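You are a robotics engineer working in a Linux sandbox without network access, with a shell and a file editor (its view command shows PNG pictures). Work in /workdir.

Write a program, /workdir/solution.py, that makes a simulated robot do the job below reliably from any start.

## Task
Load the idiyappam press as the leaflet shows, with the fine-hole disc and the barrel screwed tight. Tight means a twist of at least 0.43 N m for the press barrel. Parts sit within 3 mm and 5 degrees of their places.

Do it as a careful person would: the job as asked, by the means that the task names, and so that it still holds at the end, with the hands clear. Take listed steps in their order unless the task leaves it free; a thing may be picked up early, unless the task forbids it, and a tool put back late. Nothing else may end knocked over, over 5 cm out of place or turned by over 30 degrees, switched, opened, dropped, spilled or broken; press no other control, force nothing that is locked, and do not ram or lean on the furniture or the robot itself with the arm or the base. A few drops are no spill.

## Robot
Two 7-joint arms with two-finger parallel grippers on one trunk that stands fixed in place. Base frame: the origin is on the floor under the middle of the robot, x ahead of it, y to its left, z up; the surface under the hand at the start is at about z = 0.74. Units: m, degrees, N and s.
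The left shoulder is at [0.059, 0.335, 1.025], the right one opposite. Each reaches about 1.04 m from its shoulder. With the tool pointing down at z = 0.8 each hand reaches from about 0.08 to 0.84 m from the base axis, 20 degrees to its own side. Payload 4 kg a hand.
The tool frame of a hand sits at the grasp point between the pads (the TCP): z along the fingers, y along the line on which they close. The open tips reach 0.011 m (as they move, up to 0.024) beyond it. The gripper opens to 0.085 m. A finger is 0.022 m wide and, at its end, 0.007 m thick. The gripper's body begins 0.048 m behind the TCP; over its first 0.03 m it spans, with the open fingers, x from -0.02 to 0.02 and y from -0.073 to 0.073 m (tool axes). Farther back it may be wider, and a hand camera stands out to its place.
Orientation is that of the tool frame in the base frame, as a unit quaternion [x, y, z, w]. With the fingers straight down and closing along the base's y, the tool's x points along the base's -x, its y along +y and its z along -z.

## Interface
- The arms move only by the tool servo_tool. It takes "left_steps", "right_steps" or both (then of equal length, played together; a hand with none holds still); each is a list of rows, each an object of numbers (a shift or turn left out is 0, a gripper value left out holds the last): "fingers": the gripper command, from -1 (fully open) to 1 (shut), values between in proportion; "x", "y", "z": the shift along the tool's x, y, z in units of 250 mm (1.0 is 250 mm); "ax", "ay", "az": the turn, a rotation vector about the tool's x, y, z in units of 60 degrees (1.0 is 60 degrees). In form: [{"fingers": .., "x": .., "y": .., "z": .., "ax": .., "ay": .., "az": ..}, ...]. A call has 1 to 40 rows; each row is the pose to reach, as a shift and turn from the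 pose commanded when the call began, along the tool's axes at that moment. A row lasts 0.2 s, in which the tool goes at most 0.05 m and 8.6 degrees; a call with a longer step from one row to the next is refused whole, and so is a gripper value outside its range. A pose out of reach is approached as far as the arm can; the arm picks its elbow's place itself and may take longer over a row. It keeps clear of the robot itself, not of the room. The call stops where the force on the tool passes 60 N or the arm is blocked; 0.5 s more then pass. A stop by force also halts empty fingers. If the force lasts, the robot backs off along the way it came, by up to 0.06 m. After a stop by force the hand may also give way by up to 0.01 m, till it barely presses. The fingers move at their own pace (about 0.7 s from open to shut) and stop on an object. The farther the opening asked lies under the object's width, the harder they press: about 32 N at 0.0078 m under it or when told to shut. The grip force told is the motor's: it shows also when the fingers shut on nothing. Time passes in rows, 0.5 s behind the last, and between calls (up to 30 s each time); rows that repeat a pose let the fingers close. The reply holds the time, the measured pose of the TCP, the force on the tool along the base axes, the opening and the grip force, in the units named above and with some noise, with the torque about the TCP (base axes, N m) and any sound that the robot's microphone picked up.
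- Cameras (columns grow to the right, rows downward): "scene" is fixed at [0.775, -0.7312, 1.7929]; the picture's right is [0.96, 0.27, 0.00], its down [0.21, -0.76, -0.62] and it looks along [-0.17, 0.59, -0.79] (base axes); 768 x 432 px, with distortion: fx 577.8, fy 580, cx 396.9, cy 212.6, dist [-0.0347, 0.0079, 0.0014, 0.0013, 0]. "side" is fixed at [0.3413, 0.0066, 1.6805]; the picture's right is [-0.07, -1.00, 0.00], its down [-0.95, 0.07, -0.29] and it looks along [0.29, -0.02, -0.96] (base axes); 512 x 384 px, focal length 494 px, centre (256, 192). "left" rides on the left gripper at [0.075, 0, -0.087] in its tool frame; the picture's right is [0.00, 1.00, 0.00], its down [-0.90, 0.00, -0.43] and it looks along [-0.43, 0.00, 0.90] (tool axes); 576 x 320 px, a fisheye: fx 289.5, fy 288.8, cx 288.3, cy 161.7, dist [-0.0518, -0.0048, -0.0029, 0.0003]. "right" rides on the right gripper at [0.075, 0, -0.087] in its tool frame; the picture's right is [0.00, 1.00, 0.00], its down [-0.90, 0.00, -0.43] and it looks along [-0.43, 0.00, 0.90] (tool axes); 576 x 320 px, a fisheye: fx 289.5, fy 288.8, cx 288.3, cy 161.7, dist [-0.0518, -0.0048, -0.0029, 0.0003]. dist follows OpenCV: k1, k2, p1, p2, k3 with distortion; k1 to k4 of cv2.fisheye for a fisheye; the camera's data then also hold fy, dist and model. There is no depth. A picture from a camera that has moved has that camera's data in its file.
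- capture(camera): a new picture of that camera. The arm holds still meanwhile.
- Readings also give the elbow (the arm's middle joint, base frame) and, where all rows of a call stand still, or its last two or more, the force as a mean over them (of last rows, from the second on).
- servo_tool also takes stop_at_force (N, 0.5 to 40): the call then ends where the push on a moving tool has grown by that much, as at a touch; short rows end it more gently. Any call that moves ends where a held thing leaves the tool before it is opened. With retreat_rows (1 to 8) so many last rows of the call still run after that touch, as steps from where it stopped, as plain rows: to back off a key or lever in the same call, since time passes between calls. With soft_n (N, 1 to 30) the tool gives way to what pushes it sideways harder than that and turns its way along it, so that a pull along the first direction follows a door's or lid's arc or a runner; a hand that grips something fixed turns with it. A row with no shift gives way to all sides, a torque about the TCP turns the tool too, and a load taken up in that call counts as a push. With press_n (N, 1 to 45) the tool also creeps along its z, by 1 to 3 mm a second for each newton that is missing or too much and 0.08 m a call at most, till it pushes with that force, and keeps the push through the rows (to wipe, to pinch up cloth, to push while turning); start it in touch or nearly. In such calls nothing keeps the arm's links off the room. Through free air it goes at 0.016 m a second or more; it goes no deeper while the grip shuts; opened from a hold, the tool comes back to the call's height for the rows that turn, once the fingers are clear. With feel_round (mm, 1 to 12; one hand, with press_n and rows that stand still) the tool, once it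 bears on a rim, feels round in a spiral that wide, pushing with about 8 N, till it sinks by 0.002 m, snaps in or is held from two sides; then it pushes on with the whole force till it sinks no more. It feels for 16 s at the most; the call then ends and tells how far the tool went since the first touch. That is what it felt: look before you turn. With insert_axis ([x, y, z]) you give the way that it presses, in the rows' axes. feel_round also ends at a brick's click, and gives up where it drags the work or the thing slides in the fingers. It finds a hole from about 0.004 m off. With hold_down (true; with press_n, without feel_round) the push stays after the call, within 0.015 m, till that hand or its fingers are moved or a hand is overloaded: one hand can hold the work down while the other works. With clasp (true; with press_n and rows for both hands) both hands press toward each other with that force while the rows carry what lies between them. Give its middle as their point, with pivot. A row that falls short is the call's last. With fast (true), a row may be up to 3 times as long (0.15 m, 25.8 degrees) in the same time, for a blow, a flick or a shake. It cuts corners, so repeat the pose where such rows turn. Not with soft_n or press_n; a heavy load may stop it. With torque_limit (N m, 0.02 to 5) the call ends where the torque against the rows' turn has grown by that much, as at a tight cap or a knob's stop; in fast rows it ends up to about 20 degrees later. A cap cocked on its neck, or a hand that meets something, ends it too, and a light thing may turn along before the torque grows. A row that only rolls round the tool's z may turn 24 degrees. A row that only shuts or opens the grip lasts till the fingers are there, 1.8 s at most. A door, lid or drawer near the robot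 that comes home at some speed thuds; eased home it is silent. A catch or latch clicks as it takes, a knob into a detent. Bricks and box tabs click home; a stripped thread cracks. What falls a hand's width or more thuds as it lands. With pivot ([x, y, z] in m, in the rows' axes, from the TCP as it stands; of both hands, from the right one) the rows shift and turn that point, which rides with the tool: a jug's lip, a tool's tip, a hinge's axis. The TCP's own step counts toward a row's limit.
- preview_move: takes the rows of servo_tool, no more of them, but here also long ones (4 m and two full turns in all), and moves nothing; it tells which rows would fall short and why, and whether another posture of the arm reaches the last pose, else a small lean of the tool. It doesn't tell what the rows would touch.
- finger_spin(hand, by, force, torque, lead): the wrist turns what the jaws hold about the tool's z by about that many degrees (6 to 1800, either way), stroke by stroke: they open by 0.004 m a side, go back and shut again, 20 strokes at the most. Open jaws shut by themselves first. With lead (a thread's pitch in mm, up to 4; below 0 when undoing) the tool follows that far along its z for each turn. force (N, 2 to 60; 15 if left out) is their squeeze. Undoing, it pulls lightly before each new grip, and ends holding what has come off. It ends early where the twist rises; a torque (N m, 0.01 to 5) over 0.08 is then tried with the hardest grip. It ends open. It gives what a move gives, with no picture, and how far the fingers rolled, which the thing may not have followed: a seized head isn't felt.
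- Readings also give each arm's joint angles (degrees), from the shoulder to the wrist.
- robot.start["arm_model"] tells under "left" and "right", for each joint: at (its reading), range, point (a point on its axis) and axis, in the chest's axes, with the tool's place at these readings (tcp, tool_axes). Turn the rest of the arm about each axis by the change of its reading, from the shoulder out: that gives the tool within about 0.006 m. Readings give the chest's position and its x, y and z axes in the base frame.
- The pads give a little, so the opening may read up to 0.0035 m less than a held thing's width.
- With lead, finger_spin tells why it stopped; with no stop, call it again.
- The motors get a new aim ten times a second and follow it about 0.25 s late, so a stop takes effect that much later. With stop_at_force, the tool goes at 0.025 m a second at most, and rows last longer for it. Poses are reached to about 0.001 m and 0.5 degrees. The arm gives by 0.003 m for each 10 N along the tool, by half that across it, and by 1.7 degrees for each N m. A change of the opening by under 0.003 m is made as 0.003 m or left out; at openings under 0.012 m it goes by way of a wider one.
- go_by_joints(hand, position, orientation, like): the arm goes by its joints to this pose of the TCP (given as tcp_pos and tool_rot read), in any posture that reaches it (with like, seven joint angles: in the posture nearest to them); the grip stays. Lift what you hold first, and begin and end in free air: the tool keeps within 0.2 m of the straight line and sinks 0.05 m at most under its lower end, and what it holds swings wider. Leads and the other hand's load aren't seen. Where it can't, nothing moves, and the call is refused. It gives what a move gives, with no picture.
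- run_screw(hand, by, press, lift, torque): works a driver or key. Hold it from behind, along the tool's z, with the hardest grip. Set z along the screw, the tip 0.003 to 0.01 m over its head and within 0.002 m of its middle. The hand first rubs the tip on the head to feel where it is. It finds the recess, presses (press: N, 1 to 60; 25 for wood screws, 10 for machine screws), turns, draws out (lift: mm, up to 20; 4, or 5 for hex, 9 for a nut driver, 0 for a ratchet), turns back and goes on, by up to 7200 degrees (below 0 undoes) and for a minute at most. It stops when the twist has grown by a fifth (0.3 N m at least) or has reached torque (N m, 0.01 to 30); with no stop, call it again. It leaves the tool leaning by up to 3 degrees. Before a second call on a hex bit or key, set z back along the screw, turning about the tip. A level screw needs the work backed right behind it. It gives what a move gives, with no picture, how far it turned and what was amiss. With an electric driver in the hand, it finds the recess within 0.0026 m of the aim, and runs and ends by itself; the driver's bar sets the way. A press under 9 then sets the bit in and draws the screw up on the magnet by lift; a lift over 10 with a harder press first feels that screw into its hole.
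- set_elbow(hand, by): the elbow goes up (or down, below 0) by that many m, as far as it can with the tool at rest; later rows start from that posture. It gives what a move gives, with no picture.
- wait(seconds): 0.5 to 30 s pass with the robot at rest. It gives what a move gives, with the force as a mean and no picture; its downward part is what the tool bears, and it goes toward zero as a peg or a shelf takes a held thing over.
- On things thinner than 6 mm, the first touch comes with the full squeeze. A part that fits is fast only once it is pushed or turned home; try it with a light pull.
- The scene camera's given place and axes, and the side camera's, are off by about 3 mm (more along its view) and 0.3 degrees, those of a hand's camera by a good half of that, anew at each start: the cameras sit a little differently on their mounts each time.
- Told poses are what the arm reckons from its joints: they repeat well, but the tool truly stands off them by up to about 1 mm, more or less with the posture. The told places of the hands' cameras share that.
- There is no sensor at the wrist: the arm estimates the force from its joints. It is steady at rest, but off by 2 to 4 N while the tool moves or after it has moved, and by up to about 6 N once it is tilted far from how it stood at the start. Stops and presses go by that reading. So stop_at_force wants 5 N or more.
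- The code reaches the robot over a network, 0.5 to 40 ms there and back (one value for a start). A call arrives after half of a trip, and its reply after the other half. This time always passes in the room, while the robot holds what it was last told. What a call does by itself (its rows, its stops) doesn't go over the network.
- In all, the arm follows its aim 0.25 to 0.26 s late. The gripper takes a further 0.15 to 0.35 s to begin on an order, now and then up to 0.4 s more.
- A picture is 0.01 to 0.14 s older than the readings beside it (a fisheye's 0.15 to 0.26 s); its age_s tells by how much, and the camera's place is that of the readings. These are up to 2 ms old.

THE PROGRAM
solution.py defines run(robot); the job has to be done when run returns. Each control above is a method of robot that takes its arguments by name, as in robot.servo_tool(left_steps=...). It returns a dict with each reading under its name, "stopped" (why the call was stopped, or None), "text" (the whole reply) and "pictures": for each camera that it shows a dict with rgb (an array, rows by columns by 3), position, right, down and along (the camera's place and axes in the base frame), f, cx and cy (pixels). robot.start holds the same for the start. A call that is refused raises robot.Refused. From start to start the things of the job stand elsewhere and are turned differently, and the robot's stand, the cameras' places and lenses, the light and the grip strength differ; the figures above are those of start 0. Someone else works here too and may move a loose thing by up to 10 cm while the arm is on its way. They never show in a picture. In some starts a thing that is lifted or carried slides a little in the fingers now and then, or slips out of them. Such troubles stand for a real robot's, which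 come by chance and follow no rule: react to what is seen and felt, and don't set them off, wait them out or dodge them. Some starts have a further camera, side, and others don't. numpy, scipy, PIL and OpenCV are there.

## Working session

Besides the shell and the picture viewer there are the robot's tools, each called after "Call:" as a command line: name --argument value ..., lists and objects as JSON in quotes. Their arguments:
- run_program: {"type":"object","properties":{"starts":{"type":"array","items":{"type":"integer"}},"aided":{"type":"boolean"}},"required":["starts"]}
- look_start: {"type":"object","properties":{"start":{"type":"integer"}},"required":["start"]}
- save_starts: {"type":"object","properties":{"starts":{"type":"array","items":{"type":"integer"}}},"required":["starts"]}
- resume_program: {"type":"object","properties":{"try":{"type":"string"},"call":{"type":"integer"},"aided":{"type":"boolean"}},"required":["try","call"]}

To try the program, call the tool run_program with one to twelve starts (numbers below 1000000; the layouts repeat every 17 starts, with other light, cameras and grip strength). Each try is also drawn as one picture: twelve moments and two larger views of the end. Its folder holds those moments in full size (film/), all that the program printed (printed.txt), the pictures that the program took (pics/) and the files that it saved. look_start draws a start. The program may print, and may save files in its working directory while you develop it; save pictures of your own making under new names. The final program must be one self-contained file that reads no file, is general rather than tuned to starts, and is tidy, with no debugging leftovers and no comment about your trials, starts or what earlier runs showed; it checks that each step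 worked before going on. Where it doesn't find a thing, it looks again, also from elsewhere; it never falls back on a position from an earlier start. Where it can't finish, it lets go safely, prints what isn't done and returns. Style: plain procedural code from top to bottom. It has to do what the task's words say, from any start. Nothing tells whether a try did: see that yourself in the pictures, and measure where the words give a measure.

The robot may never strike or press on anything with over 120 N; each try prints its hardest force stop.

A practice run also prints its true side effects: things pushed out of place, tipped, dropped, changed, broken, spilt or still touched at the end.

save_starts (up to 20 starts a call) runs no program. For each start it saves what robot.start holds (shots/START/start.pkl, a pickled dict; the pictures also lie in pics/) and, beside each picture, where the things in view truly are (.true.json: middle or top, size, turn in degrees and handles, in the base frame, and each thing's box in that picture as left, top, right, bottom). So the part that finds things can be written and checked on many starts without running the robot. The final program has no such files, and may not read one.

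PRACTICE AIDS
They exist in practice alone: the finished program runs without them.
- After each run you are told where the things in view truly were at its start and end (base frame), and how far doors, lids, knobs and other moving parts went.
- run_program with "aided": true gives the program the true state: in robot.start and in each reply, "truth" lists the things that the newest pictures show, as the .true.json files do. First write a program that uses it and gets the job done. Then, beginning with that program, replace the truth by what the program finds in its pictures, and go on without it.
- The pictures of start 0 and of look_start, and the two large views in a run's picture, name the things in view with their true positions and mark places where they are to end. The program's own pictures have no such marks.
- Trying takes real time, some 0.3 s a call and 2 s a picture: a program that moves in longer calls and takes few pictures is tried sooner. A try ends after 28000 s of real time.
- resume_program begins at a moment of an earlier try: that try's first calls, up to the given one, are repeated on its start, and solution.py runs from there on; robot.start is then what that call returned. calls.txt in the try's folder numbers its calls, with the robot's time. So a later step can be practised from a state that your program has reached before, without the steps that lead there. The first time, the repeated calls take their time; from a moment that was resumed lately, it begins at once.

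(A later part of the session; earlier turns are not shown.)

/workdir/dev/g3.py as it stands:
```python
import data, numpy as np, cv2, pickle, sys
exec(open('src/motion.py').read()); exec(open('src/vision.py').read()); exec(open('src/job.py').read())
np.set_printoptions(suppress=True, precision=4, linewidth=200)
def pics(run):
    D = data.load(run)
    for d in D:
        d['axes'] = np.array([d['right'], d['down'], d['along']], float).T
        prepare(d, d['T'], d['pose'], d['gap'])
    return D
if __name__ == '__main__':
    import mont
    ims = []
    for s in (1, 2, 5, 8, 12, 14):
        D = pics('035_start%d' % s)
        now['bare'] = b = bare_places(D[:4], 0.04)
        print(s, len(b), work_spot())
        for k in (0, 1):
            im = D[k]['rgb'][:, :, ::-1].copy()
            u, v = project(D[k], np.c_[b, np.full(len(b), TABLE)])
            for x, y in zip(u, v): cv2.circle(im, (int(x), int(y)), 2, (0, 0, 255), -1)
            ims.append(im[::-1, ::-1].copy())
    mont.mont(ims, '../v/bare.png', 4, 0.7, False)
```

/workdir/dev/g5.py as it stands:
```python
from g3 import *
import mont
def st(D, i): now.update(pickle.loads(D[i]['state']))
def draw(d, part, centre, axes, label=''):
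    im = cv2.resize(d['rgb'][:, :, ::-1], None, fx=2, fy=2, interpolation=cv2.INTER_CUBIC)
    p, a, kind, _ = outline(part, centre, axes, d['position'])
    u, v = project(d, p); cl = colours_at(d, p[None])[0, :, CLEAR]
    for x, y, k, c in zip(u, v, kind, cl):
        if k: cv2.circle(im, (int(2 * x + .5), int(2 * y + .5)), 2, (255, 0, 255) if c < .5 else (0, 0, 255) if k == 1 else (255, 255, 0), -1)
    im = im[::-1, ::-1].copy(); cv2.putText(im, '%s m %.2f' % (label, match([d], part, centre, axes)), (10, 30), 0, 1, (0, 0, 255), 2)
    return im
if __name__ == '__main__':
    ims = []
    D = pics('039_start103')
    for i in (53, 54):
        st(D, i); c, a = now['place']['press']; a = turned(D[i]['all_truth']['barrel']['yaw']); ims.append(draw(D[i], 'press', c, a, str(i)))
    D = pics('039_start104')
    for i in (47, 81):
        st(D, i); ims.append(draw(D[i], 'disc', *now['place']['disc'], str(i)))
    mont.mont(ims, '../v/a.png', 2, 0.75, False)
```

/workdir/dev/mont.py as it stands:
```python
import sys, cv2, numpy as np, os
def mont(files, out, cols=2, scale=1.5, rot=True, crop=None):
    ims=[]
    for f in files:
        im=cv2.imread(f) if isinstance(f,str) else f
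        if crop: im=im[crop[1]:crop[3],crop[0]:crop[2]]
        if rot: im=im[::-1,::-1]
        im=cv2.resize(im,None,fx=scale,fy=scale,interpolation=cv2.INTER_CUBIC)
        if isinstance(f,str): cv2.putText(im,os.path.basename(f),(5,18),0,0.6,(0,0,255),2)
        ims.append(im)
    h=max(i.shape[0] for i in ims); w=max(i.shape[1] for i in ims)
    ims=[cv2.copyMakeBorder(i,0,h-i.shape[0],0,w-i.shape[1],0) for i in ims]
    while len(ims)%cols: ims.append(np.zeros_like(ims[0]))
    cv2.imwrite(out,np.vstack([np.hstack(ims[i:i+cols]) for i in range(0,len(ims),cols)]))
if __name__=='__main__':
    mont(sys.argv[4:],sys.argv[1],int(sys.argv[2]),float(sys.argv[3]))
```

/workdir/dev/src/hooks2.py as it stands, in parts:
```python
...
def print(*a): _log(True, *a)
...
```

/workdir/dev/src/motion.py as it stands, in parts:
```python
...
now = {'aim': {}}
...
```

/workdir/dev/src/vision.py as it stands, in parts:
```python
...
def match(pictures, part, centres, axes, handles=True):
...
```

Call:
run_program --starts '[137,148,149,150,151,152,153,154,155,156,157,158]' --aided true

```text
start 137: the program ran to its end; ended at 487 s after 362 calls; force stops 0; side effects: none; picture: runs/051_start137/film.png
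truly, at the start (base frame, m): press ring middle [0.598, -0.04, 0.751], turned -112.0 degrees; fine-hole disc middle [0.551, 0.212, 0.757], turned -95.0 degrees; dough roll middle [0.56, -0.189, 0.77], turned -102.0 degrees; press plunger middle [0.65, -0.249, 0.795], turned -102.0 degrees; press barrel middle [0.656, 0.203, 0.791], turned -95.0 degrees; slot disc middle [0.545, 0.143, 0.757], turned -95.0 degrees; blue tray middle [0.606, 0.207, 0.748], turned -95.0 degrees; star disc middle [0.558, 0.282, 0.757], turned -95.0 degrees; green tray middle [0.606, -0.239, 0.745], turned -102.0 degrees; leaflet middle [0.856, -0.051, 0.873], turned -91.0 degrees
truly, at the end (base frame, m): press ring middle [0.45, -0.008, 0.751], turned 114.0 degrees; fine-hole disc middle [0.449, -0.009, 0.745], turned 161.0 degrees; dough roll middle [0.451, -0.007, 0.772], turned -101.0 degrees; press plunger middle [0.449, -0.008, 0.849], turned -56.0 degrees; press barrel middle [0.45, -0.008, 0.794], turned 123.0 degrees; star disc middle [0.558, 0.282, 0.757], turned -95.0 degrees; slot disc middle [0.545, 0.143, 0.757], turned -95.0 degrees; green tray middle [0.606, -0.239, 0.745], turned -102.0 degrees; blue tray middle [0.606, 0.207, 0.748], turned -95.0 degrees
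TWIST 0.86
The press is loaded.
END 487 s, 362 calls, 89 pictures

start 148: the program ran to its end; ended at 506 s after 374 calls; force stops 0; side effects: none; picture: runs/051_start148/film.png
truly, at the start (base frame, m): press ring middle [0.665, -0.065, 0.751], turned -92.0 degrees; fine-hole disc middle [0.602, 0.174, 0.757], turned -103.0 degrees; dough roll middle [0.582, -0.245, 0.77], turned -74.0 degrees; press plunger middle [0.689, -0.255, 0.795], turned -74.0 degrees; press barrel middle [0.705, 0.151, 0.791], turned -103.0 degrees; slot disc middle [0.587, 0.106, 0.757], turned -103.0 degrees; green tray middle [0.646, -0.268, 0.745], turned -74.0 degrees; star disc middle [0.618, 0.243, 0.757], turned -103.0 degrees; blue tray middle [0.656, 0.162, 0.748], turned -103.0 degrees
truly, at the end (base frame, m): press ring middle [0.459, -0.009, 0.751], turned 137.0 degrees; fine-hole disc middle [0.459, -0.01, 0.745], turned 166.0 degrees; dough roll middle [0.459, -0.009, 0.772], turned -75.0 degrees; press plunger middle [0.459, -0.009, 0.849], turned -54.0 degrees; press barrel middle [0.459, -0.009, 0.794], turned 124.0 degrees; star disc middle [0.618, 0.243, 0.757], turned -103.0 degrees; green tray middle [0.646, -0.268, 0.745], turned -74.0 degrees; slot disc middle [0.587, 0.106, 0.757], turned -103.0 degrees; blue tray middle [0.656, 0.162, 0.748], turned -103.0 degrees
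TWIST 0.9
The press is loaded.
END 506 s, 374 calls, 94 pictures

start 149: the program ran to its end; ended at 621 s after 464 calls; force stops 0; side effects: none; picture: runs/051_start149/film.png
truly, at the start (base frame, m): press ring middle [0.633, -0.03, 0.751], turned -75.0 degrees; fine-hole disc middle [0.604, 0.21, 0.757], turned -94.0 degrees; dough roll middle [0.607, -0.187, 0.77], turned -99.0 degrees; press plunger middle [0.699, -0.242, 0.795], turned -99.0 degrees; press barrel middle [0.709, 0.202, 0.791], turned -94.0 degrees; star disc middle [0.61, 0.28, 0.757], turned -94.0 degrees; slot disc middle [0.599, 0.14, 0.757], turned -94.0 degrees; green tray middle [0.655, -0.235, 0.745], turned -99.0 degrees; blue tray middle [0.659, 0.206, 0.748], turned -94.0 degrees
truly, at the end (base frame, m): press ring middle [0.457, 0.0, 0.751], turned 156.0 degrees; fine-hole disc middle [0.457, -0.001, 0.745], turned 168.0 degrees; dough roll middle [0.458, 0.001, 0.772], turned -98.0 degrees; press plunger middle [0.457, 0.0, 0.849], turned -52.0 degrees; press barrel middle [0.457, 0.0, 0.794], turned 127.0 degrees; star disc middle [0.61, 0.279, 0.757], turned -95.0 degrees; slot disc middle [0.599, 0.14, 0.757], turned -95.0 degrees; green tray middle [0.655, -0.235, 0.745], turned -99.0 degrees; blue tray middle [0.659, 0.205, 0.748], turned -95.0 degrees
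  96.7 call 72 hunt left ring from find<calibrate<calibrate<check_cameras
HELD 53 barrel False [0.7141 0.2081 0.7874] err [ 5.1  7.1 -3.6] foot err [ 8.1 11.1] yaw err 1.9 tilt 6.0/0 m 0.91 off [-5.5  0.2 57.6]
 195.2 call 163 put_down left barrel from load<load_barrel
!198 l shift_held<carry<put_down<load stopped in row 5 (left hand): the held thing left the tool; the comman []
LOST 54 barrel gap 0.0 {'centre': [0.714, 0.2, 0.795], 'tilt': 9}
 203.1 call 168 hunt left barrel from load<load_barrel
HELD 67 barrel False [0.6047 0.0546 0.8069] err [0.7 0.6 2.9] foot err [0.7 0.6] yaw err 0.4 tilt 0.1/1 m 0.95 off [ 0.  -0.2 44.1]
 234.7 call 197 put_down left barrel from load<load_barrel
 247.9 call 208 hunt left barrel from load<load_barrel
TWIST 0.92
The press is loaded.
END 621 s, 464 calls, 126 pictures

start 150: the program ran to its end; ended at 504 s after 374 calls; force stops 0; side effects: none; picture: runs/051_start150/film.png
truly, at the start (base frame, m): press ring middle [0.694, 0.087, 0.751], turned -105.0 degrees; fine-hole disc middle [0.645, 0.326, 0.757], turned -97.0 degrees; dough roll middle [0.65, -0.096, 0.77], turned -81.0 degrees; press plunger middle [0.756, -0.12, 0.795], turned -81.0 degrees; press barrel middle [0.749, 0.312, 0.791], turned -97.0 degrees; green tray middle [0.711, -0.127, 0.745], turned -81.0 degrees; star disc middle [0.654, 0.395, 0.757], turned -97.0 degrees; slot disc middle [0.636, 0.256, 0.757], turned -97.0 degrees; blue tray middle [0.7, 0.319, 0.748], turned -97.0 degrees
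truly, at the end (base frame, m): press ring middle [0.453, -0.001, 0.751], turned 125.0 degrees; fine-hole disc middle [0.453, -0.001, 0.745], turned 167.0 degrees; dough roll middle [0.454, 0.001, 0.772], turned -72.0 degrees; press plunger middle [0.453, -0.001, 0.849], turned -51.0 degrees; press barrel middle [0.453, -0.001, 0.794], turned 127.0 degrees; slot disc middle [0.636, 0.256, 0.757], turned -97.0 degrees; star disc middle [0.654, 0.395, 0.757], turned -97.0 degrees; blue tray middle [0.7, 0.319, 0.748], turned -97.0 degrees; green tray middle [0.711, -0.127, 0.745], turned -81.0 degrees
TWIST 1.04
The press is loaded.
END 504 s, 374 calls, 94 pictures

start 151: the program ran to its end; ended at 516 s after 377 calls; force stops 0; side effects: none; picture: runs/051_start151/film.png
truly, at the start (base frame, m): press ring middle [0.684, 0.081, 0.751], turned -100.0 degrees; fine-hole disc middle [0.645, 0.327, 0.757], turned -95.0 degrees; dough roll middle [0.642, -0.075, 0.77], turned -87.0 degrees; press plunger middle [0.744, -0.109, 0.795], turned -87.0 degrees; press barrel middle [0.749, 0.318, 0.791], turned -95.0 degrees; green tray middle [0.699, -0.112, 0.745], turned -87.0 degrees; slot disc middle [0.639, 0.257, 0.757], turned -95.0 degrees; star disc middle [0.651, 0.396, 0.757], turned -95.0 degrees; blue tray middle [0.699, 0.322, 0.748], turned -95.0 degrees
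truly, at the end (base frame, m): press ring middle [0.456, 0.002, 0.751], turned 120.0 degrees; fine-hole disc middle [0.455, 0.002, 0.745], turned 157.0 degrees; dough roll middle [0.457, 0.002, 0.772], turned -91.0 degrees; press plunger middle [0.456, 0.002, 0.849], turned -62.0 degrees; press barrel middle [0.456, 0.002, 0.794], turned 116.0 degrees; slot disc middle [0.639, 0.257, 0.757], turned -95.0 degrees; star disc middle [0.65, 0.396, 0.757], turned -95.0 degrees; blue tray middle [0.699, 0.322, 0.748], turned -95.0 degrees; green tray middle [0.699, -0.112, 0.745], turned -87.0 degrees
TWIST 0.84
The press is loaded.
END 516 s, 377 calls, 94 pictures

start 152: the program ran to its end; ended at 520 s after 375 calls; force stops 0; side effects: none; picture: runs/051_start152/film.png
truly, at the start (base frame, m): press ring middle [0.568, 0.012, 0.751], turned -83.0 degrees; fine-hole disc middle [0.552, 0.23, 0.757], turned -87.0 degrees; dough roll middle [0.564, -0.139, 0.77], turned -93.0 degrees; press plunger middle [0.662, -0.185, 0.795], turned -93.0 degrees; press barrel middle [0.657, 0.236, 0.791], turned -87.0 degrees; green tray middle [0.617, -0.183, 0.745], turned -93.0 degrees; star disc middle [0.549, 0.3, 0.757], turned -87.0 degrees; slot disc middle [0.556, 0.161, 0.757], turned -87.0 degrees; blue tray middle [0.607, 0.233, 0.748], turned -87.0 degrees; leaflet middle [0.854, 0.029, 0.873], turned -92.0 degrees
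truly, at the end (base frame, m): press ring middle [0.452, 0.001, 0.751], turned 137.0 degrees; fine-hole disc middle [0.452, 0.0, 0.745], turned 157.0 degrees; dough roll middle [0.452, 0.001, 0.772], turned -94.0 degrees; press plunger middle [0.452, 0.001, 0.849], turned -62.0 degrees; press barrel middle [0.452, 0.001, 0.794], turned 118.0 degrees; star disc middle [0.549, 0.3, 0.757], turned -87.0 degrees; slot disc middle [0.556, 0.161, 0.757], turned -87.0 degrees; blue tray middle [0.607, 0.233, 0.748], turned -87.0 degrees; green tray middle [0.617, -0.183, 0.745], turned -93.0 degrees
!44 l shift_held<carry<set_ring stopped in row 5 (left hand): the held thing left the tool; the comman []
LOST 9 ring gap 0.0414 {'centre': [0.475, 0.005, 0.751], 'tilt': 0}
  43.8 call 28 put_down left ring from set_ring
  49.8 call 33 hunt left ring from find<set_ring
TWIST 0.82
The press is loaded.
END 520 s, 375 calls, 93 pictures

start 153: the program ran to its end; ended at 550 s after 398 calls; force stops 0; side effects: none; picture: runs/051_start153/film.png
truly, at the start (base frame, m): press ring middle [0.661, 0.002, 0.751], turned -84.0 degrees; fine-hole disc middle [0.603, 0.219, 0.757], turned -95.0 degrees; dough roll middle [0.621, -0.192, 0.77], turned -91.0 degrees; press plunger middle [0.72, -0.233, 0.795], turned -91.0 degrees; press barrel middle [0.707, 0.21, 0.791], turned -95.0 degrees; slot disc middle [0.597, 0.149, 0.757], turned -95.0 degrees; star disc middle [0.609, 0.289, 0.757], turned -95.0 degrees; blue tray middle [0.657, 0.214, 0.748], turned -95.0 degrees; green tray middle [0.675, -0.232, 0.745], turned -91.0 degrees
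truly, at the end (base frame, m): press ring middle [0.462, 0.015, 0.751], turned -43.0 degrees; fine-hole disc middle [0.462, 0.014, 0.745], turned -20.0 degrees; dough roll middle [0.462, 0.014, 0.772], turned -93.0 degrees; press plunger middle [0.462, 0.015, 0.849], turned -60.0 degrees; press barrel middle [0.462, 0.015, 0.794], turned -62.0 degrees; star disc middle [0.609, 0.289, 0.757], turned -95.0 degrees; slot disc middle [0.597, 0.149, 0.757], turned -95.0 degrees; blue tray middle [0.657, 0.214, 0.748], turned -95.0 degrees; green tray middle [0.675, -0.232, 0.745], turned -91.0 degrees
TWIST 0.88
The press is loaded.
END 550 s, 398 calls, 95 pictures

start 154: the program ran to its end; ended at 300 s after 256 calls; force stops 0; side effects: none; picture: runs/051_start154/film.png
truly, at the start (base frame, m): press ring middle [0.598, -0.039, 0.751], turned -112.0 degrees; fine-hole disc middle [0.551, 0.213, 0.757], turned -95.0 degrees; dough roll middle [0.561, -0.189, 0.77], turned -102.0 degrees; press plunger middle [0.65, -0.248, 0.795], turned -102.0 degrees; press barrel middle [0.656, 0.203, 0.791], turned -95.0 degrees; slot disc middle [0.545, 0.143, 0.757], turned -95.0 degrees; blue tray middle [0.606, 0.208, 0.748], turned -95.0 degrees; green tray middle [0.606, -0.239, 0.745], turned -102.0 degrees; star disc middle [0.557, 0.282, 0.757], turned -95.0 degrees; leaflet middle [0.856, -0.051, 0.873], turned -91.0 degrees
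truly, at the end (base frame, m): press ring middle [0.471, 0.06, 0.751], turned -158.0 degrees; fine-hole disc middle [0.472, 0.06, 0.745], turned -113.0 degrees; dough roll middle [0.561, -0.189, 0.77], turned -102.0 degrees; press plunger middle [0.65, -0.248, 0.795], turned -102.0 degrees; press barrel middle [0.471, 0.06, 0.8], turned -136.0 degrees; star disc middle [0.557, 0.282, 0.757], turned -95.0 degrees; slot disc middle [0.544, 0.143, 0.757], turned -95.0 degrees; green tray middle [0.606, -0.239, 0.745], turned -102.0 degrees; blue tray middle [0.606, 0.208, 0.748], turned -95.0 degrees
!38 r shift_held<carry<set_ring stopped in row 4 (right hand): the held thing left the tool; the comma []
LOST 7 ring gap 0.0418 {'centre': [0.597, -0.042, 0.751], 'tilt': 0}
  37.9 call 24 put_down right ring from set_ring
LOST 12 ring gap 0.0518 {'centre': [0.599, -0.04, 0.751], 'tilt': 0}
  53.6 call 40 put_down right ring from set_ring
HELD 48 barrel False [0.6532 0.203  0.7899] err [-0.8 -1.  -2.1] foot err [-0.8 -1.1] yaw err -0.2 tilt 0.1/0 m 0.94 off [-0.6  0.9 53. ]
 167.0 call 148 put_down left barrel from load<load_barrel
 174.0 call 153 hunt left barrel from load<load_barrel
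 256.6 call 229 hunt left ring from bring_over<insert<load<load_barrel
Stopped: the ring is not to be found. Not done: setting the barrel in the ring; screwing the barrel tight; putting in the dough; resting the plunger on the dough.
 275.1 call 242 put_down left barrel from clear_hands
END 300 s, 256 calls, 81 pictures

start 155: the program ran to its end; ended at 484 s after 353 calls; force stops 0; side effects: none; picture: runs/051_start155/film.png
truly, at the start (base frame, m): press ring middle [0.597, 0.052, 0.751], turned -105.0 degrees; fine-hole disc middle [0.566, 0.242, 0.757], turned -91.0 degrees; dough roll middle [0.559, -0.142, 0.77], turned -92.0 degrees; press plunger middle [0.657, -0.186, 0.795], turned -92.0 degrees; press barrel middle [0.671, 0.24, 0.791], turned -91.0 degrees; star disc middle [0.567, 0.312, 0.757], turned -91.0 degrees; slot disc middle [0.564, 0.172, 0.757], turned -91.0 degrees; blue tray middle [0.621, 0.241, 0.748], turned -91.0 degrees; green tray middle [0.612, -0.185, 0.745], turned -92.0 degrees; leaflet middle [0.866, 0.045, 0.873], turned -94.0 degrees
truly, at the end (base frame, m): press ring middle [0.452, -0.006, 0.751], turned 124.0 degrees; fine-hole disc middle [0.453, -0.006, 0.745], turned 166.0 degrees; dough roll middle [0.453, -0.007, 0.772], turned -93.0 degrees; press plunger middle [0.452, -0.006, 0.849], turned -51.0 degrees; press barrel middle [0.452, -0.006, 0.794], turned 128.0 degrees; star disc middle [0.567, 0.312, 0.757], turned -91.0 degrees; slot disc middle [0.564, 0.172, 0.757], turned -91.0 degrees; blue tray middle [0.621, 0.241, 0.748], turned -91.0 degrees; green tray middle [0.612, -0.185, 0.745], turned -92.0 degrees
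TWIST 0.92
The press is loaded.
END 484 s, 353 calls, 86 pictures

start 156: the program ran to its end; ended at 506 s after 390 calls; force stops 0; side effects: none; picture: runs/051_start156/film.png
truly, at the start (base frame, m): press ring middle [0.652, -0.071, 0.751], turned -88.0 degrees; fine-hole disc middle [0.593, 0.16, 0.757], turned -88.0 degrees; dough roll middle [0.603, -0.259, 0.77], turned -95.0 degrees; press plunger middle [0.699, -0.308, 0.795], turned -95.0 degrees; press barrel middle [0.698, 0.163, 0.791], turned -88.0 degrees; green tray middle [0.654, -0.304, 0.745], turned -95.0 degrees; star disc middle [0.59, 0.23, 0.757], turned -88.0 degrees; slot disc middle [0.595, 0.09, 0.757], turned -88.0 degrees; blue tray middle [0.648, 0.162, 0.748], turned -88.0 degrees
truly, at the end (base frame, m): press ring middle [0.449, 0.003, 0.751], turned 135.0 degrees; fine-hole disc middle [0.448, 0.003, 0.745], turned 162.0 degrees; dough roll middle [0.449, 0.003, 0.772], turned -93.0 degrees; press plunger middle [0.448, 0.003, 0.849], turned -58.0 degrees; press barrel middle [0.449, 0.003, 0.794], turned 122.0 degrees; star disc middle [0.59, 0.23, 0.757], turned -88.0 degrees; green tray middle [0.654, -0.304, 0.745], turned -95.0 degrees; blue tray middle [0.647, 0.162, 0.748], turned -88.0 degrees; slot disc middle [0.595, 0.09, 0.757], turned -88.0 degrees
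  28.4 call 18 hunt right ring from pick<set_ring
TWIST 0.9
The press is loaded.
END 506 s, 390 calls, 100 pictures

start 157: the program ran to its end; ended at 500 s after 364 calls; force stops 0; side effects: none; picture: runs/051_start157/film.png
truly, at the start (base frame, m): press ring middle [0.645, 0.004, 0.751], turned -89.0 degrees; fine-hole disc middle [0.602, 0.178, 0.757], turned -80.0 degrees; dough roll middle [0.603, -0.19, 0.77], turned -88.0 degrees; press plunger middle [0.704, -0.226, 0.795], turned -88.0 degrees; press barrel middle [0.705, 0.196, 0.791], turned -80.0 degrees; star disc middle [0.59, 0.247, 0.757], turned -80.0 degrees; slot disc middle [0.614, 0.109, 0.757], turned -80.0 degrees; blue tray middle [0.656, 0.187, 0.748], turned -80.0 degrees; green tray middle [0.659, -0.228, 0.745], turned -88.0 degrees
truly, at the end (base frame, m): press ring middle [0.451, 0.002, 0.751], turned 137.0 degrees; fine-hole disc middle [0.452, 0.001, 0.745], turned 162.0 degrees; dough roll middle [0.452, 0.002, 0.772], turned -95.0 degrees; press plunger middle [0.451, 0.002, 0.849], turned -56.0 degrees; press barrel middle [0.451, 0.002, 0.794], turned 123.0 degrees; star disc middle [0.59, 0.247, 0.757], turned -80.0 degrees; green tray middle [0.659, -0.228, 0.745], turned -88.0 degrees; blue tray middle [0.656, 0.187, 0.748], turned -80.0 degrees; slot disc middle [0.614, 0.109, 0.757], turned -80.0 degrees
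TWIST 0.86
The press is loaded.
END 500 s, 364 calls, 90 pictures

start 158: the program ran to its end; ended at 559 s after 402 calls; force stops 0; side effects: none; picture: runs/051_start158/film.png
truly, at the start (base frame, m): press ring middle [0.645, 0.0, 0.751], turned -82.0 degrees; fine-hole disc middle [0.596, 0.191, 0.757], turned -76.0 degrees; dough roll middle [0.612, -0.196, 0.77], turned -88.0 degrees; press plunger middle [0.714, -0.232, 0.795], turned -88.0 degrees; press barrel middle [0.698, 0.216, 0.791], turned -76.0 degrees; slot disc middle [0.613, 0.123, 0.757], turned -76.0 degrees; star disc middle [0.579, 0.259, 0.757], turned -76.0 degrees; blue tray middle [0.649, 0.204, 0.748], turned -76.0 degrees; green tray middle [0.669, -0.234, 0.745], turned -88.0 degrees
truly, at the end (base frame, m): press ring middle [0.443, 0.015, 0.751], turned 137.0 degrees; fine-hole disc middle [0.443, 0.014, 0.745], turned 156.0 degrees; dough roll middle [0.441, 0.015, 0.772], turned -94.0 degrees; press plunger middle [0.443, 0.015, 0.849], turned -61.0 degrees; press barrel middle [0.443, 0.015, 0.794], turned 118.0 degrees; star disc middle [0.579, 0.259, 0.757], turned -76.0 degrees; blue tray middle [0.649, 0.204, 0.748], turned -76.0 degrees; slot disc middle [0.613, 0.123, 0.757], turned -76.0 degrees; green tray middle [0.669, -0.234, 0.745], turned -88.0 degrees
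TWIST 0.7
The press is loaded.
END 559 s, 402 calls, 98 pictures
```

```bash
cd /workdir/runs; for d in 051_*; do echo -n "$(grep "LOWERED barrel" $d/full.txt | awk '{printf "%.1f,", ($3-0.74)*1000}') "; done; echo; awk '/174.0 call 153/{f=1} f' 051_start154/full.txt | grep -v "^PIC" | grep -v -E "shift_held<carry|travel<" | cut -c1-185 | sed -n '14,70p'
```

```text
12.5, 12.4, 1.1,13.4, 11.7, 13.5, 9.9, 10.8, 2.6,17.8,18.0,18.3,18.1,18.1,18.3,17.9,11.6, 13.5, 11.4, 13.1, 9.3, 
HELD 59 barrel True [0.6014 0.0788 0.8106] err [-1.6 -0.2 -1.4] foot err [-1.5  0. ] yaw err -0.4 tilt 0.3/0 m 0.90 off [ 0.1  0.6 28.7]
HELD 60 barrel True [0.5734 0.0774 0.8112] err [-1.6 -0.6 -1.8] foot err [-1.6 -0.2] yaw err 0.3 tilt 0.4/0 m 0.88 off [-0.1  0.9 28.8]
HELD 61 barrel True [0.5459 0.0754 0.811 ] err [-1.1 -0.6 -1. ] foot err [-1.1 -0.3] yaw err -0.2 tilt 0.4/0 m 0.90 off [-0.1  0.7 28.9]
HELD 62 barrel True [0.5182 0.074  0.8115] err [-1.8  0.  -1.5] foot err [-1.8  0.3] yaw err -0.2 tilt 0.3/0 m 0.89 off [ 0.2  0.9 28.7]
HELD 63 barrel True [0.4912 0.0724 0.8112] err [-1.8 -0.6 -1.8] foot err [-1.9 -0.2] yaw err 0.2 tilt 0.4/0 m 0.87 off [-0.   0.8 28.7]
   207.8 L shift_held<bring_over<insert<load [0.4914 0.0721 0.8462] [60.  0.  0.] err [-0.4 -0.3 -0.4] [ 0.  -0.2  0. ] gap 0.0493 39.0 F [0.1, -0.4, -3.1] Mz -0.22 E [0.28 0.19 1.35] [
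HELD 64 barrel True [0.4902 0.0723 0.8169] err [-1.8 -0.7 -1.1] foot err [-1.8 -0.4] yaw err 0.2 tilt 0.4/0 m 0.85 off [-0.1  0.8 28.9]
   209.3 L shift_held<bring_over<insert<load [0.4764 0.0462 0.8464] [60.  0.  0.] err [ 0.2 -0.4 -0.2] [ 0.  -0.3 -0. ] gap 0.0493 38.7 F [-0.1, 1.2, -3.8] Mz -0.08 E [0.28 0.18 1.35] [
HELD 65 barrel True [0.4758 0.0462 0.8174] err [-1.2 -0.8 -1.6] foot err [-1.3 -0.4] yaw err 0.3 tilt 0.4/0 m 0.87 off [ 0.   0.8 28.8]
SEEN 65 ring 0.012 [ 0.4478 -0.0024  0.751 ] err [-2.2 -1.4  0. ] foot err [-2.2 -1.4] yaw err -0.0 tilt 0.0/0 m 1.00 bring_over<insert<load<load_barrel
   211.8 L bring_over<insert<load<load_barrel [ 0.4483 -0.0032  0.8463] [60.  0.  0.] err [-0.4 -0.4  0.1] [-0.2 -0.2  0.1] gap 0.0493 38.1 F [0.6, -1.7, -3.8] Mz -0.13 E [0.26 0.16 1.3
   212.7 L insert<load<load_barrel [ 0.4483 -0.0032  0.8463] [60.  0.  0.] err [-0.3 -0.2  0.2] [ 0.  -0.2  0. ] gap 0.0493 38.0 F [0.7, -1.7, -3.7] Mz -0.13 E [0.26 0.16 1.35] [42 39  
   214.8 L touch_down<lower<lower<insert [ 0.4483 -0.0032  0.8223] [60.  0.  0.] err [ 0.1 -0.1 11.9] [ 0.  -0.1 -0.1] gap 0.0493 37.9 F [0.8, -0.6, -1.8] Mz 0.12 E [0.27 0.15 1.35] [42
   215.9 L touch_down<lower<lower<insert [ 0.4483 -0.0032  0.8223] [60.  0.  0.] err [ 0.1  0.  11.8] [ 0.  -0.1 -0.1] gap 0.0493 38.3 F [0.7, -0.7, -1.4] Mz 0.12 E [0.27 0.15 1.35] [42
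LOWERED barrel 0.7578
   217.2 L insert<load<load_barrel [ 0.4484 -0.0032  0.8463] [60.  0.  0.] err [-0.4  0.1  0.1] [ 0.  -0.2  0. ] gap 0.0493 37.9 F [0.4, 0.2, -5.6] Mz -0.06 E [0.26 0.16 1.35] [42 39  2
   218.2 L insert<load<load_barrel [ 0.4493 -0.0032  0.8463] [60.  0.  0.] err [-0.1 -0.4  0.2] [ 0.  -0.2  0. ] gap 0.0493 38.6 F [-0.7, 0.5, -5.0] Mz -0.06 E [0.26 0.16 1.35] [42 39  
   220.6 L touch_down<lower<lower<insert [ 0.4493 -0.0032  0.8223] [60.  0.  0.] err [-0.   0.1 12. ] [ 0.  -0.2  0. ] gap 0.0493 38.4 F [-1.0, 0.3, -5.0] Mz -0.17 E [0.27 0.15 1.35] [4
   221.7 L touch_down<lower<lower<insert [ 0.4493 -0.0032  0.8223] [60.  0.  0.] err [-0.1  0.2 12. ] [ 0.  -0.3 -0. ] gap 0.0493 38.2 F [-0.9, 0.3, -5.3] Mz -0.2 E [0.27 0.15 1.35] [42
LOWERED barrel 0.758
   222.8 L insert<load<load_barrel [ 0.4492 -0.003   0.8463] [60.  0.  0.] err [-0.4 -0.1 -0.4] [0.  0.2 0.3] gap 0.0493 38.2 F [-0.6, 1.1, -7.1] Mz -0.13 E [0.26 0.16 1.35] [42 39  2 8
   223.7 L insert<load<load_barrel [ 0.4488 -0.0024  0.8463] [60.  0.  0.] err [ 0.1 -0.7 -0.1] [0.  0.2 0.3] gap 0.0493 38.4 F [-0.4, 1.4, -7.2] Mz -0.12 E [0.26 0.16 1.35] [42 39  2 8
   225.9 L touch_down<lower<lower<insert [ 0.4488 -0.0024  0.8223] [60.  0.  0.] err [ 0.2 -0.3 12.3] [0.  0.2 0.3] gap 0.0493 38.0 F [-0.5, 0.4, -5.4] Mz -0.02 E [0.27 0.15 1.35] [42 4
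   227.0 L touch_down<lower<lower<insert [ 0.4488 -0.0024  0.8223] [60.  0.  0.] err [ 0.4 -0.3 12.3] [0.  0.2 0.3] gap 0.0493 38.2 F [-0.9, 0.4, -5.5] Mz -0.08 E [0.27 0.15 1.35] [42 4
LOWERED barrel 0.7583
   228.1 L insert<load<load_barrel [ 0.4492 -0.0027  0.8463] [60.  0.  0.] err [-0.7 -0.4  0.1] [ 0.   0.4 -0.2] gap 0.0493 37.6 F [0.1, 0.2, -7.4] Mz -0.22 E [0.26 0.16 1.35] [42 39  2
   229.0 L insert<load<load_barrel [ 0.4478 -0.0024  0.8463] [60.  0.  0.] err [-0.3  0.1  0.1] [ 0.   0.4 -0.2] gap 0.0493 38.2 F [0.3, -0.1, -6.3] Mz -0.13 E [0.26 0.16 1.35] [42 39  
   231.3 L touch_down<lower<lower<insert [ 0.4478 -0.0024  0.8223] [60.  0.  0.] err [-0.6  0.4 12.1] [ 0.   0.2 -0.1] gap 0.0493 38.3 F [-0.4, -0.7, -6.1] Mz -0.07 E [0.27 0.16 1.35] [
   232.5 L touch_down<lower<lower<insert [ 0.4478 -0.0024  0.8223] [60.  0.  0.] err [-0.8  0.6 12.1] [ 0.   0.1 -0.2] gap 0.0493 38.1 F [-0.7, -0.9, -6.4] Mz -0.13 E [0.27 0.16 1.35] [
LOWERED barrel 0.7581
   233.6 L insert<load<load_barrel [ 0.447  -0.0018  0.8463] [60.  0.  0.] err [ 0.1 -0.5  0.4] [ 0.   0.3 -0.2] gap 0.0493 38.1 F [-0.8, 0.2, -7.8] Mz -0.1 E [0.26 0.16 1.35] [41 39  1
   234.5 L insert<load<load_barrel [ 0.4473 -0.0032  0.8463] [60.  0.  0.] err [ 0.2 -0.4  0.1] [ 0.   0.3 -0.2] gap 0.0493 37.9 F [-1.5, 0.5, -7.1] Mz -0.1 E [0.26 0.16 1.35] [41 39  1
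   236.7 L touch_down<lower<lower<insert [ 0.4473 -0.0032  0.8223] [60.  0.  0.] err [-0.2 -0.2 12.1] [ 0.   0.1 -0.2] gap 0.0493 37.7 F [-1.1, -0.4, -4.0] Mz 0.01 E [0.27 0.16 1.35] [4
LOWERED barrel 0.7581
   237.8 L insert<load<load_barrel [ 0.4471 -0.0034  0.8463] [60.  0.  0.] err [ 0.2 -0.2  0.1] [0.  0.1 0.3] gap 0.0493 37.9 F [0.2, -0.4, -6.8] Mz -0.11 E [0.26 0.16 1.35] [41 39  1 8
   238.7 L insert<load<load_barrel [ 0.4478 -0.0041  0.8463] [60.  0.  0.] err [-0.1 -0.7  0.2] [ 0.  -0.1  0.4] gap 0.0493 38.5 F [0.2, -0.4, -6.9] Mz -0.11 E [0.26 0.16 1.35] [41 39  
   240.9 L touch_down<lower<lower<insert [ 0.4478 -0.0041  0.8223] [60.  0.  0.] err [-0.  -0.2 12.3] [ 0.  -0.1  0.4] gap 0.0493 38.3 F [0.0, 1.2, -3.8] Mz -0.14 E [0.27 0.16 1.35] [41
LOWERED barrel 0.7583
   242.0 L insert<load<load_barrel [ 0.4478 -0.0043  0.8463] [60.  0.  0.] err [0.9 0.2 0. ] [ 0.   0.1 -0.1] gap 0.0493 38.2 F [-0.2, -0.8, -6.0] Mz -0.06 E [0.27 0.16 1.35] [41 39  1 
   242.9 L insert<load<load_barrel [ 0.4488 -0.0041  0.8463] [60.  0.  0.] err [0.7 0.3 0. ] [0. 0. 0.] gap 0.0493 37.9 F [-0.2, -0.7, -6.1] Mz -0.04 E [0.27 0.16 1.35] [41 39  1 89  0 
   245.3 L touch_down<lower<lower<insert [ 0.4488 -0.0041  0.8223] [60.  0.  0.] err [ 0.6  0.1 11.9] [ 0.  -0.  -0.2] gap 0.0493 37.8 F [0.0, -1.3, -4.7] Mz 0.04 E [0.27 0.16 1.35] [41
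   246.4 L touch_down<lower<lower<insert [ 0.4488 -0.0041  0.8223] [60.  0.  0.] err [ 0.5  0.2 11.9] [0. 0. 0.] gap 0.0493 38.0 F [0.1, -1.4, -4.6] Mz 0.05 E [0.27 0.16 1.35] [41 40  0
LOWERED barrel 0.7579
   247.7 L insert<load<load_barrel [ 0.4493 -0.0039  0.8463] [60.  0.  0.] err [ 0.1 -0.6  0.4] [ 0.   0.1 -0.1] gap 0.0493 38.3 F [-0.7, 0.2, -6.2] Mz -0.02 E [0.26 0.16 1.35] [41 39  
   249.6 L shift_held<insert<load<load_barrel [0.4908 0.0704 0.8462] [60.  0.  0.] err [-0.4 -0.1  0.1] [0. 0. 0.] gap 0.0493 38.8 F [0.2, -0.9, -3.8] Mz -0.16 E [0.29 0.2  1.36] [30 38
HELD 66 barrel True [0.4895 0.0698 0.811 ] err [-1.5 -1.2 -1. ] foot err [-1.5 -1.5] yaw err -0.7 tilt 0.4/0 m 0.81 off [ 0.9  0.6 35.3]
HELD 67 barrel True [0.4894 0.0696 0.811 ] err [-1.6 -1.4 -1. ] foot err [-1.6 -1.8] yaw err -0.7 tilt 0.4/0 m 0.81 off [ 0.9  0.6 35.3]
HELD 68 barrel True [0.4895 0.0696 0.811 ] err [-1.5 -1.4 -1. ] foot err [-1.4 -1.7] yaw err -0.7 tilt 0.4/0 m 0.80 off [ 0.9  0.6 35.3]
HELD 69 barrel True [0.4901 0.0706 0.8115] err [-1.9 -1.4 -0.5] foot err [-2. -2.] yaw err -0.7 tilt 0.7/0 m 0.85 off [ 1.   0.5 34.9]
   255.0 L shift_held<bring_over<insert<load [0.4913 0.0723 0.8524] [60.  0.  0.] err [-0.4 -0.7 -0.3] [ 0.  -0.  -0.2] gap 0.0493 38.2 F [-0.2, -0.4, -4.5] Mz -0.05 E [0.28 0.2  1.36] 
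HELD 70 barrel True [0.4898 0.0709 0.8172] err [-1.2 -1.1 -0.8] foot err [-1.3 -1.8] yaw err -0.7 tilt 0.8/0 m 0.82 off [ 1.1  0.6 34.9]
   256.6 L shift_held<bring_over<insert<load [0.4764 0.0463 0.8524] [60.  0.  0.] err [-0.4  0.1  0.3] [ 0.  -0.  -0.2] gap 0.0493 38.6 F [-0.5, -0.4, -4.3] Mz -0.08 E [0.28 0.19 1.36] 
HELD 71 barrel True [0.475  0.0461 0.8175] err [-2.  -0.9 -0.5] foot err [-2.  -1.2] yaw err -0.6 tilt 0.4/0 m 0.85 off [ 0.7  0.7 35.2]
UNSEEN 71 ring 0.012 [ 0.4478 -0.0024  0.751 ] err [-29.2 -49.4 -18. ] foot err [-29.2 -49.4] yaw err -0.0 tilt 0.0/0 m -0.06 bring_over<insert<load<load_barrel
 256.6 call 229 hunt left ring from bring_over<insert<load<load_barrel
UNSEEN 73 ring 0.14 [ 0.4478 -0.0024  0.751 ] err [  -3.2  -60.4 -166. ] foot err [ -3.2 -60.4] yaw err -0.0 tilt 0.0/0 m -0.04 hunt<bring_over<insert<load
UNSEEN 74 ring 0.2 [ 0.4478 -0.0024  0.751 ] err [ -41.2   59.6 -186. ] foot err [-41.2  59.6] yaw err -0.0 tilt 0.0/0 m -0.00 hunt<bring_over<insert<load
```

```bash
cd /workdir/dev; python - <<'E'
from g5 import *
D = pics('051_start154')
ims=[]
for i in (60,63,64,65,66,68,70,71):
    st(D,i+1); c,a=now['place']['barrel']
    if i==71: st(D,72); c,a=now['place']['barrel']
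    r=c-0.0487*a[:,2]
    print(i, '%.2f'%match([D[i]],'ring',r,a), '%.2f %.2f'%(match([D[i]],'barrel',c,a), match([D[i]],'press',c,a)), D[i]['all_truth']['ring']['centre'], r)
    if i in (65,66,70,71): ims.append(draw(D[i],'ring',r,a,str(i)))
mont.mont(ims,'../v/a.png',2,0.6,False)
E
```

```text
60 0.01 0.88 0.64 [0.45, -0.001, 0.751] [0.5734 0.0778 0.7625]
63 -0.03 0.87 0.63 [0.45, -0.001, 0.751] [0.4911 0.0728 0.7625]
64 -0.02 0.85 0.61 [0.45, -0.001, 0.751] [0.4902 0.0726 0.7682]
65 -0.06 0.87 0.60 [0.45, -0.001, 0.751] [0.4757 0.0466 0.7687]
66 0.45 0.81 0.87 [0.491, 0.071, 0.763] [0.4895 0.0695 0.7623]
68 0.47 0.80 0.86 [0.491, 0.071, 0.763] [0.4896 0.0693 0.7623]
70 0.45 0.82 0.86 [0.492, 0.072, 0.769] [0.4897 0.0702 0.7685]
71 0.46 0.85 0.91 [0.477, 0.047, 0.769] [0.475  0.0457 0.7688]
```

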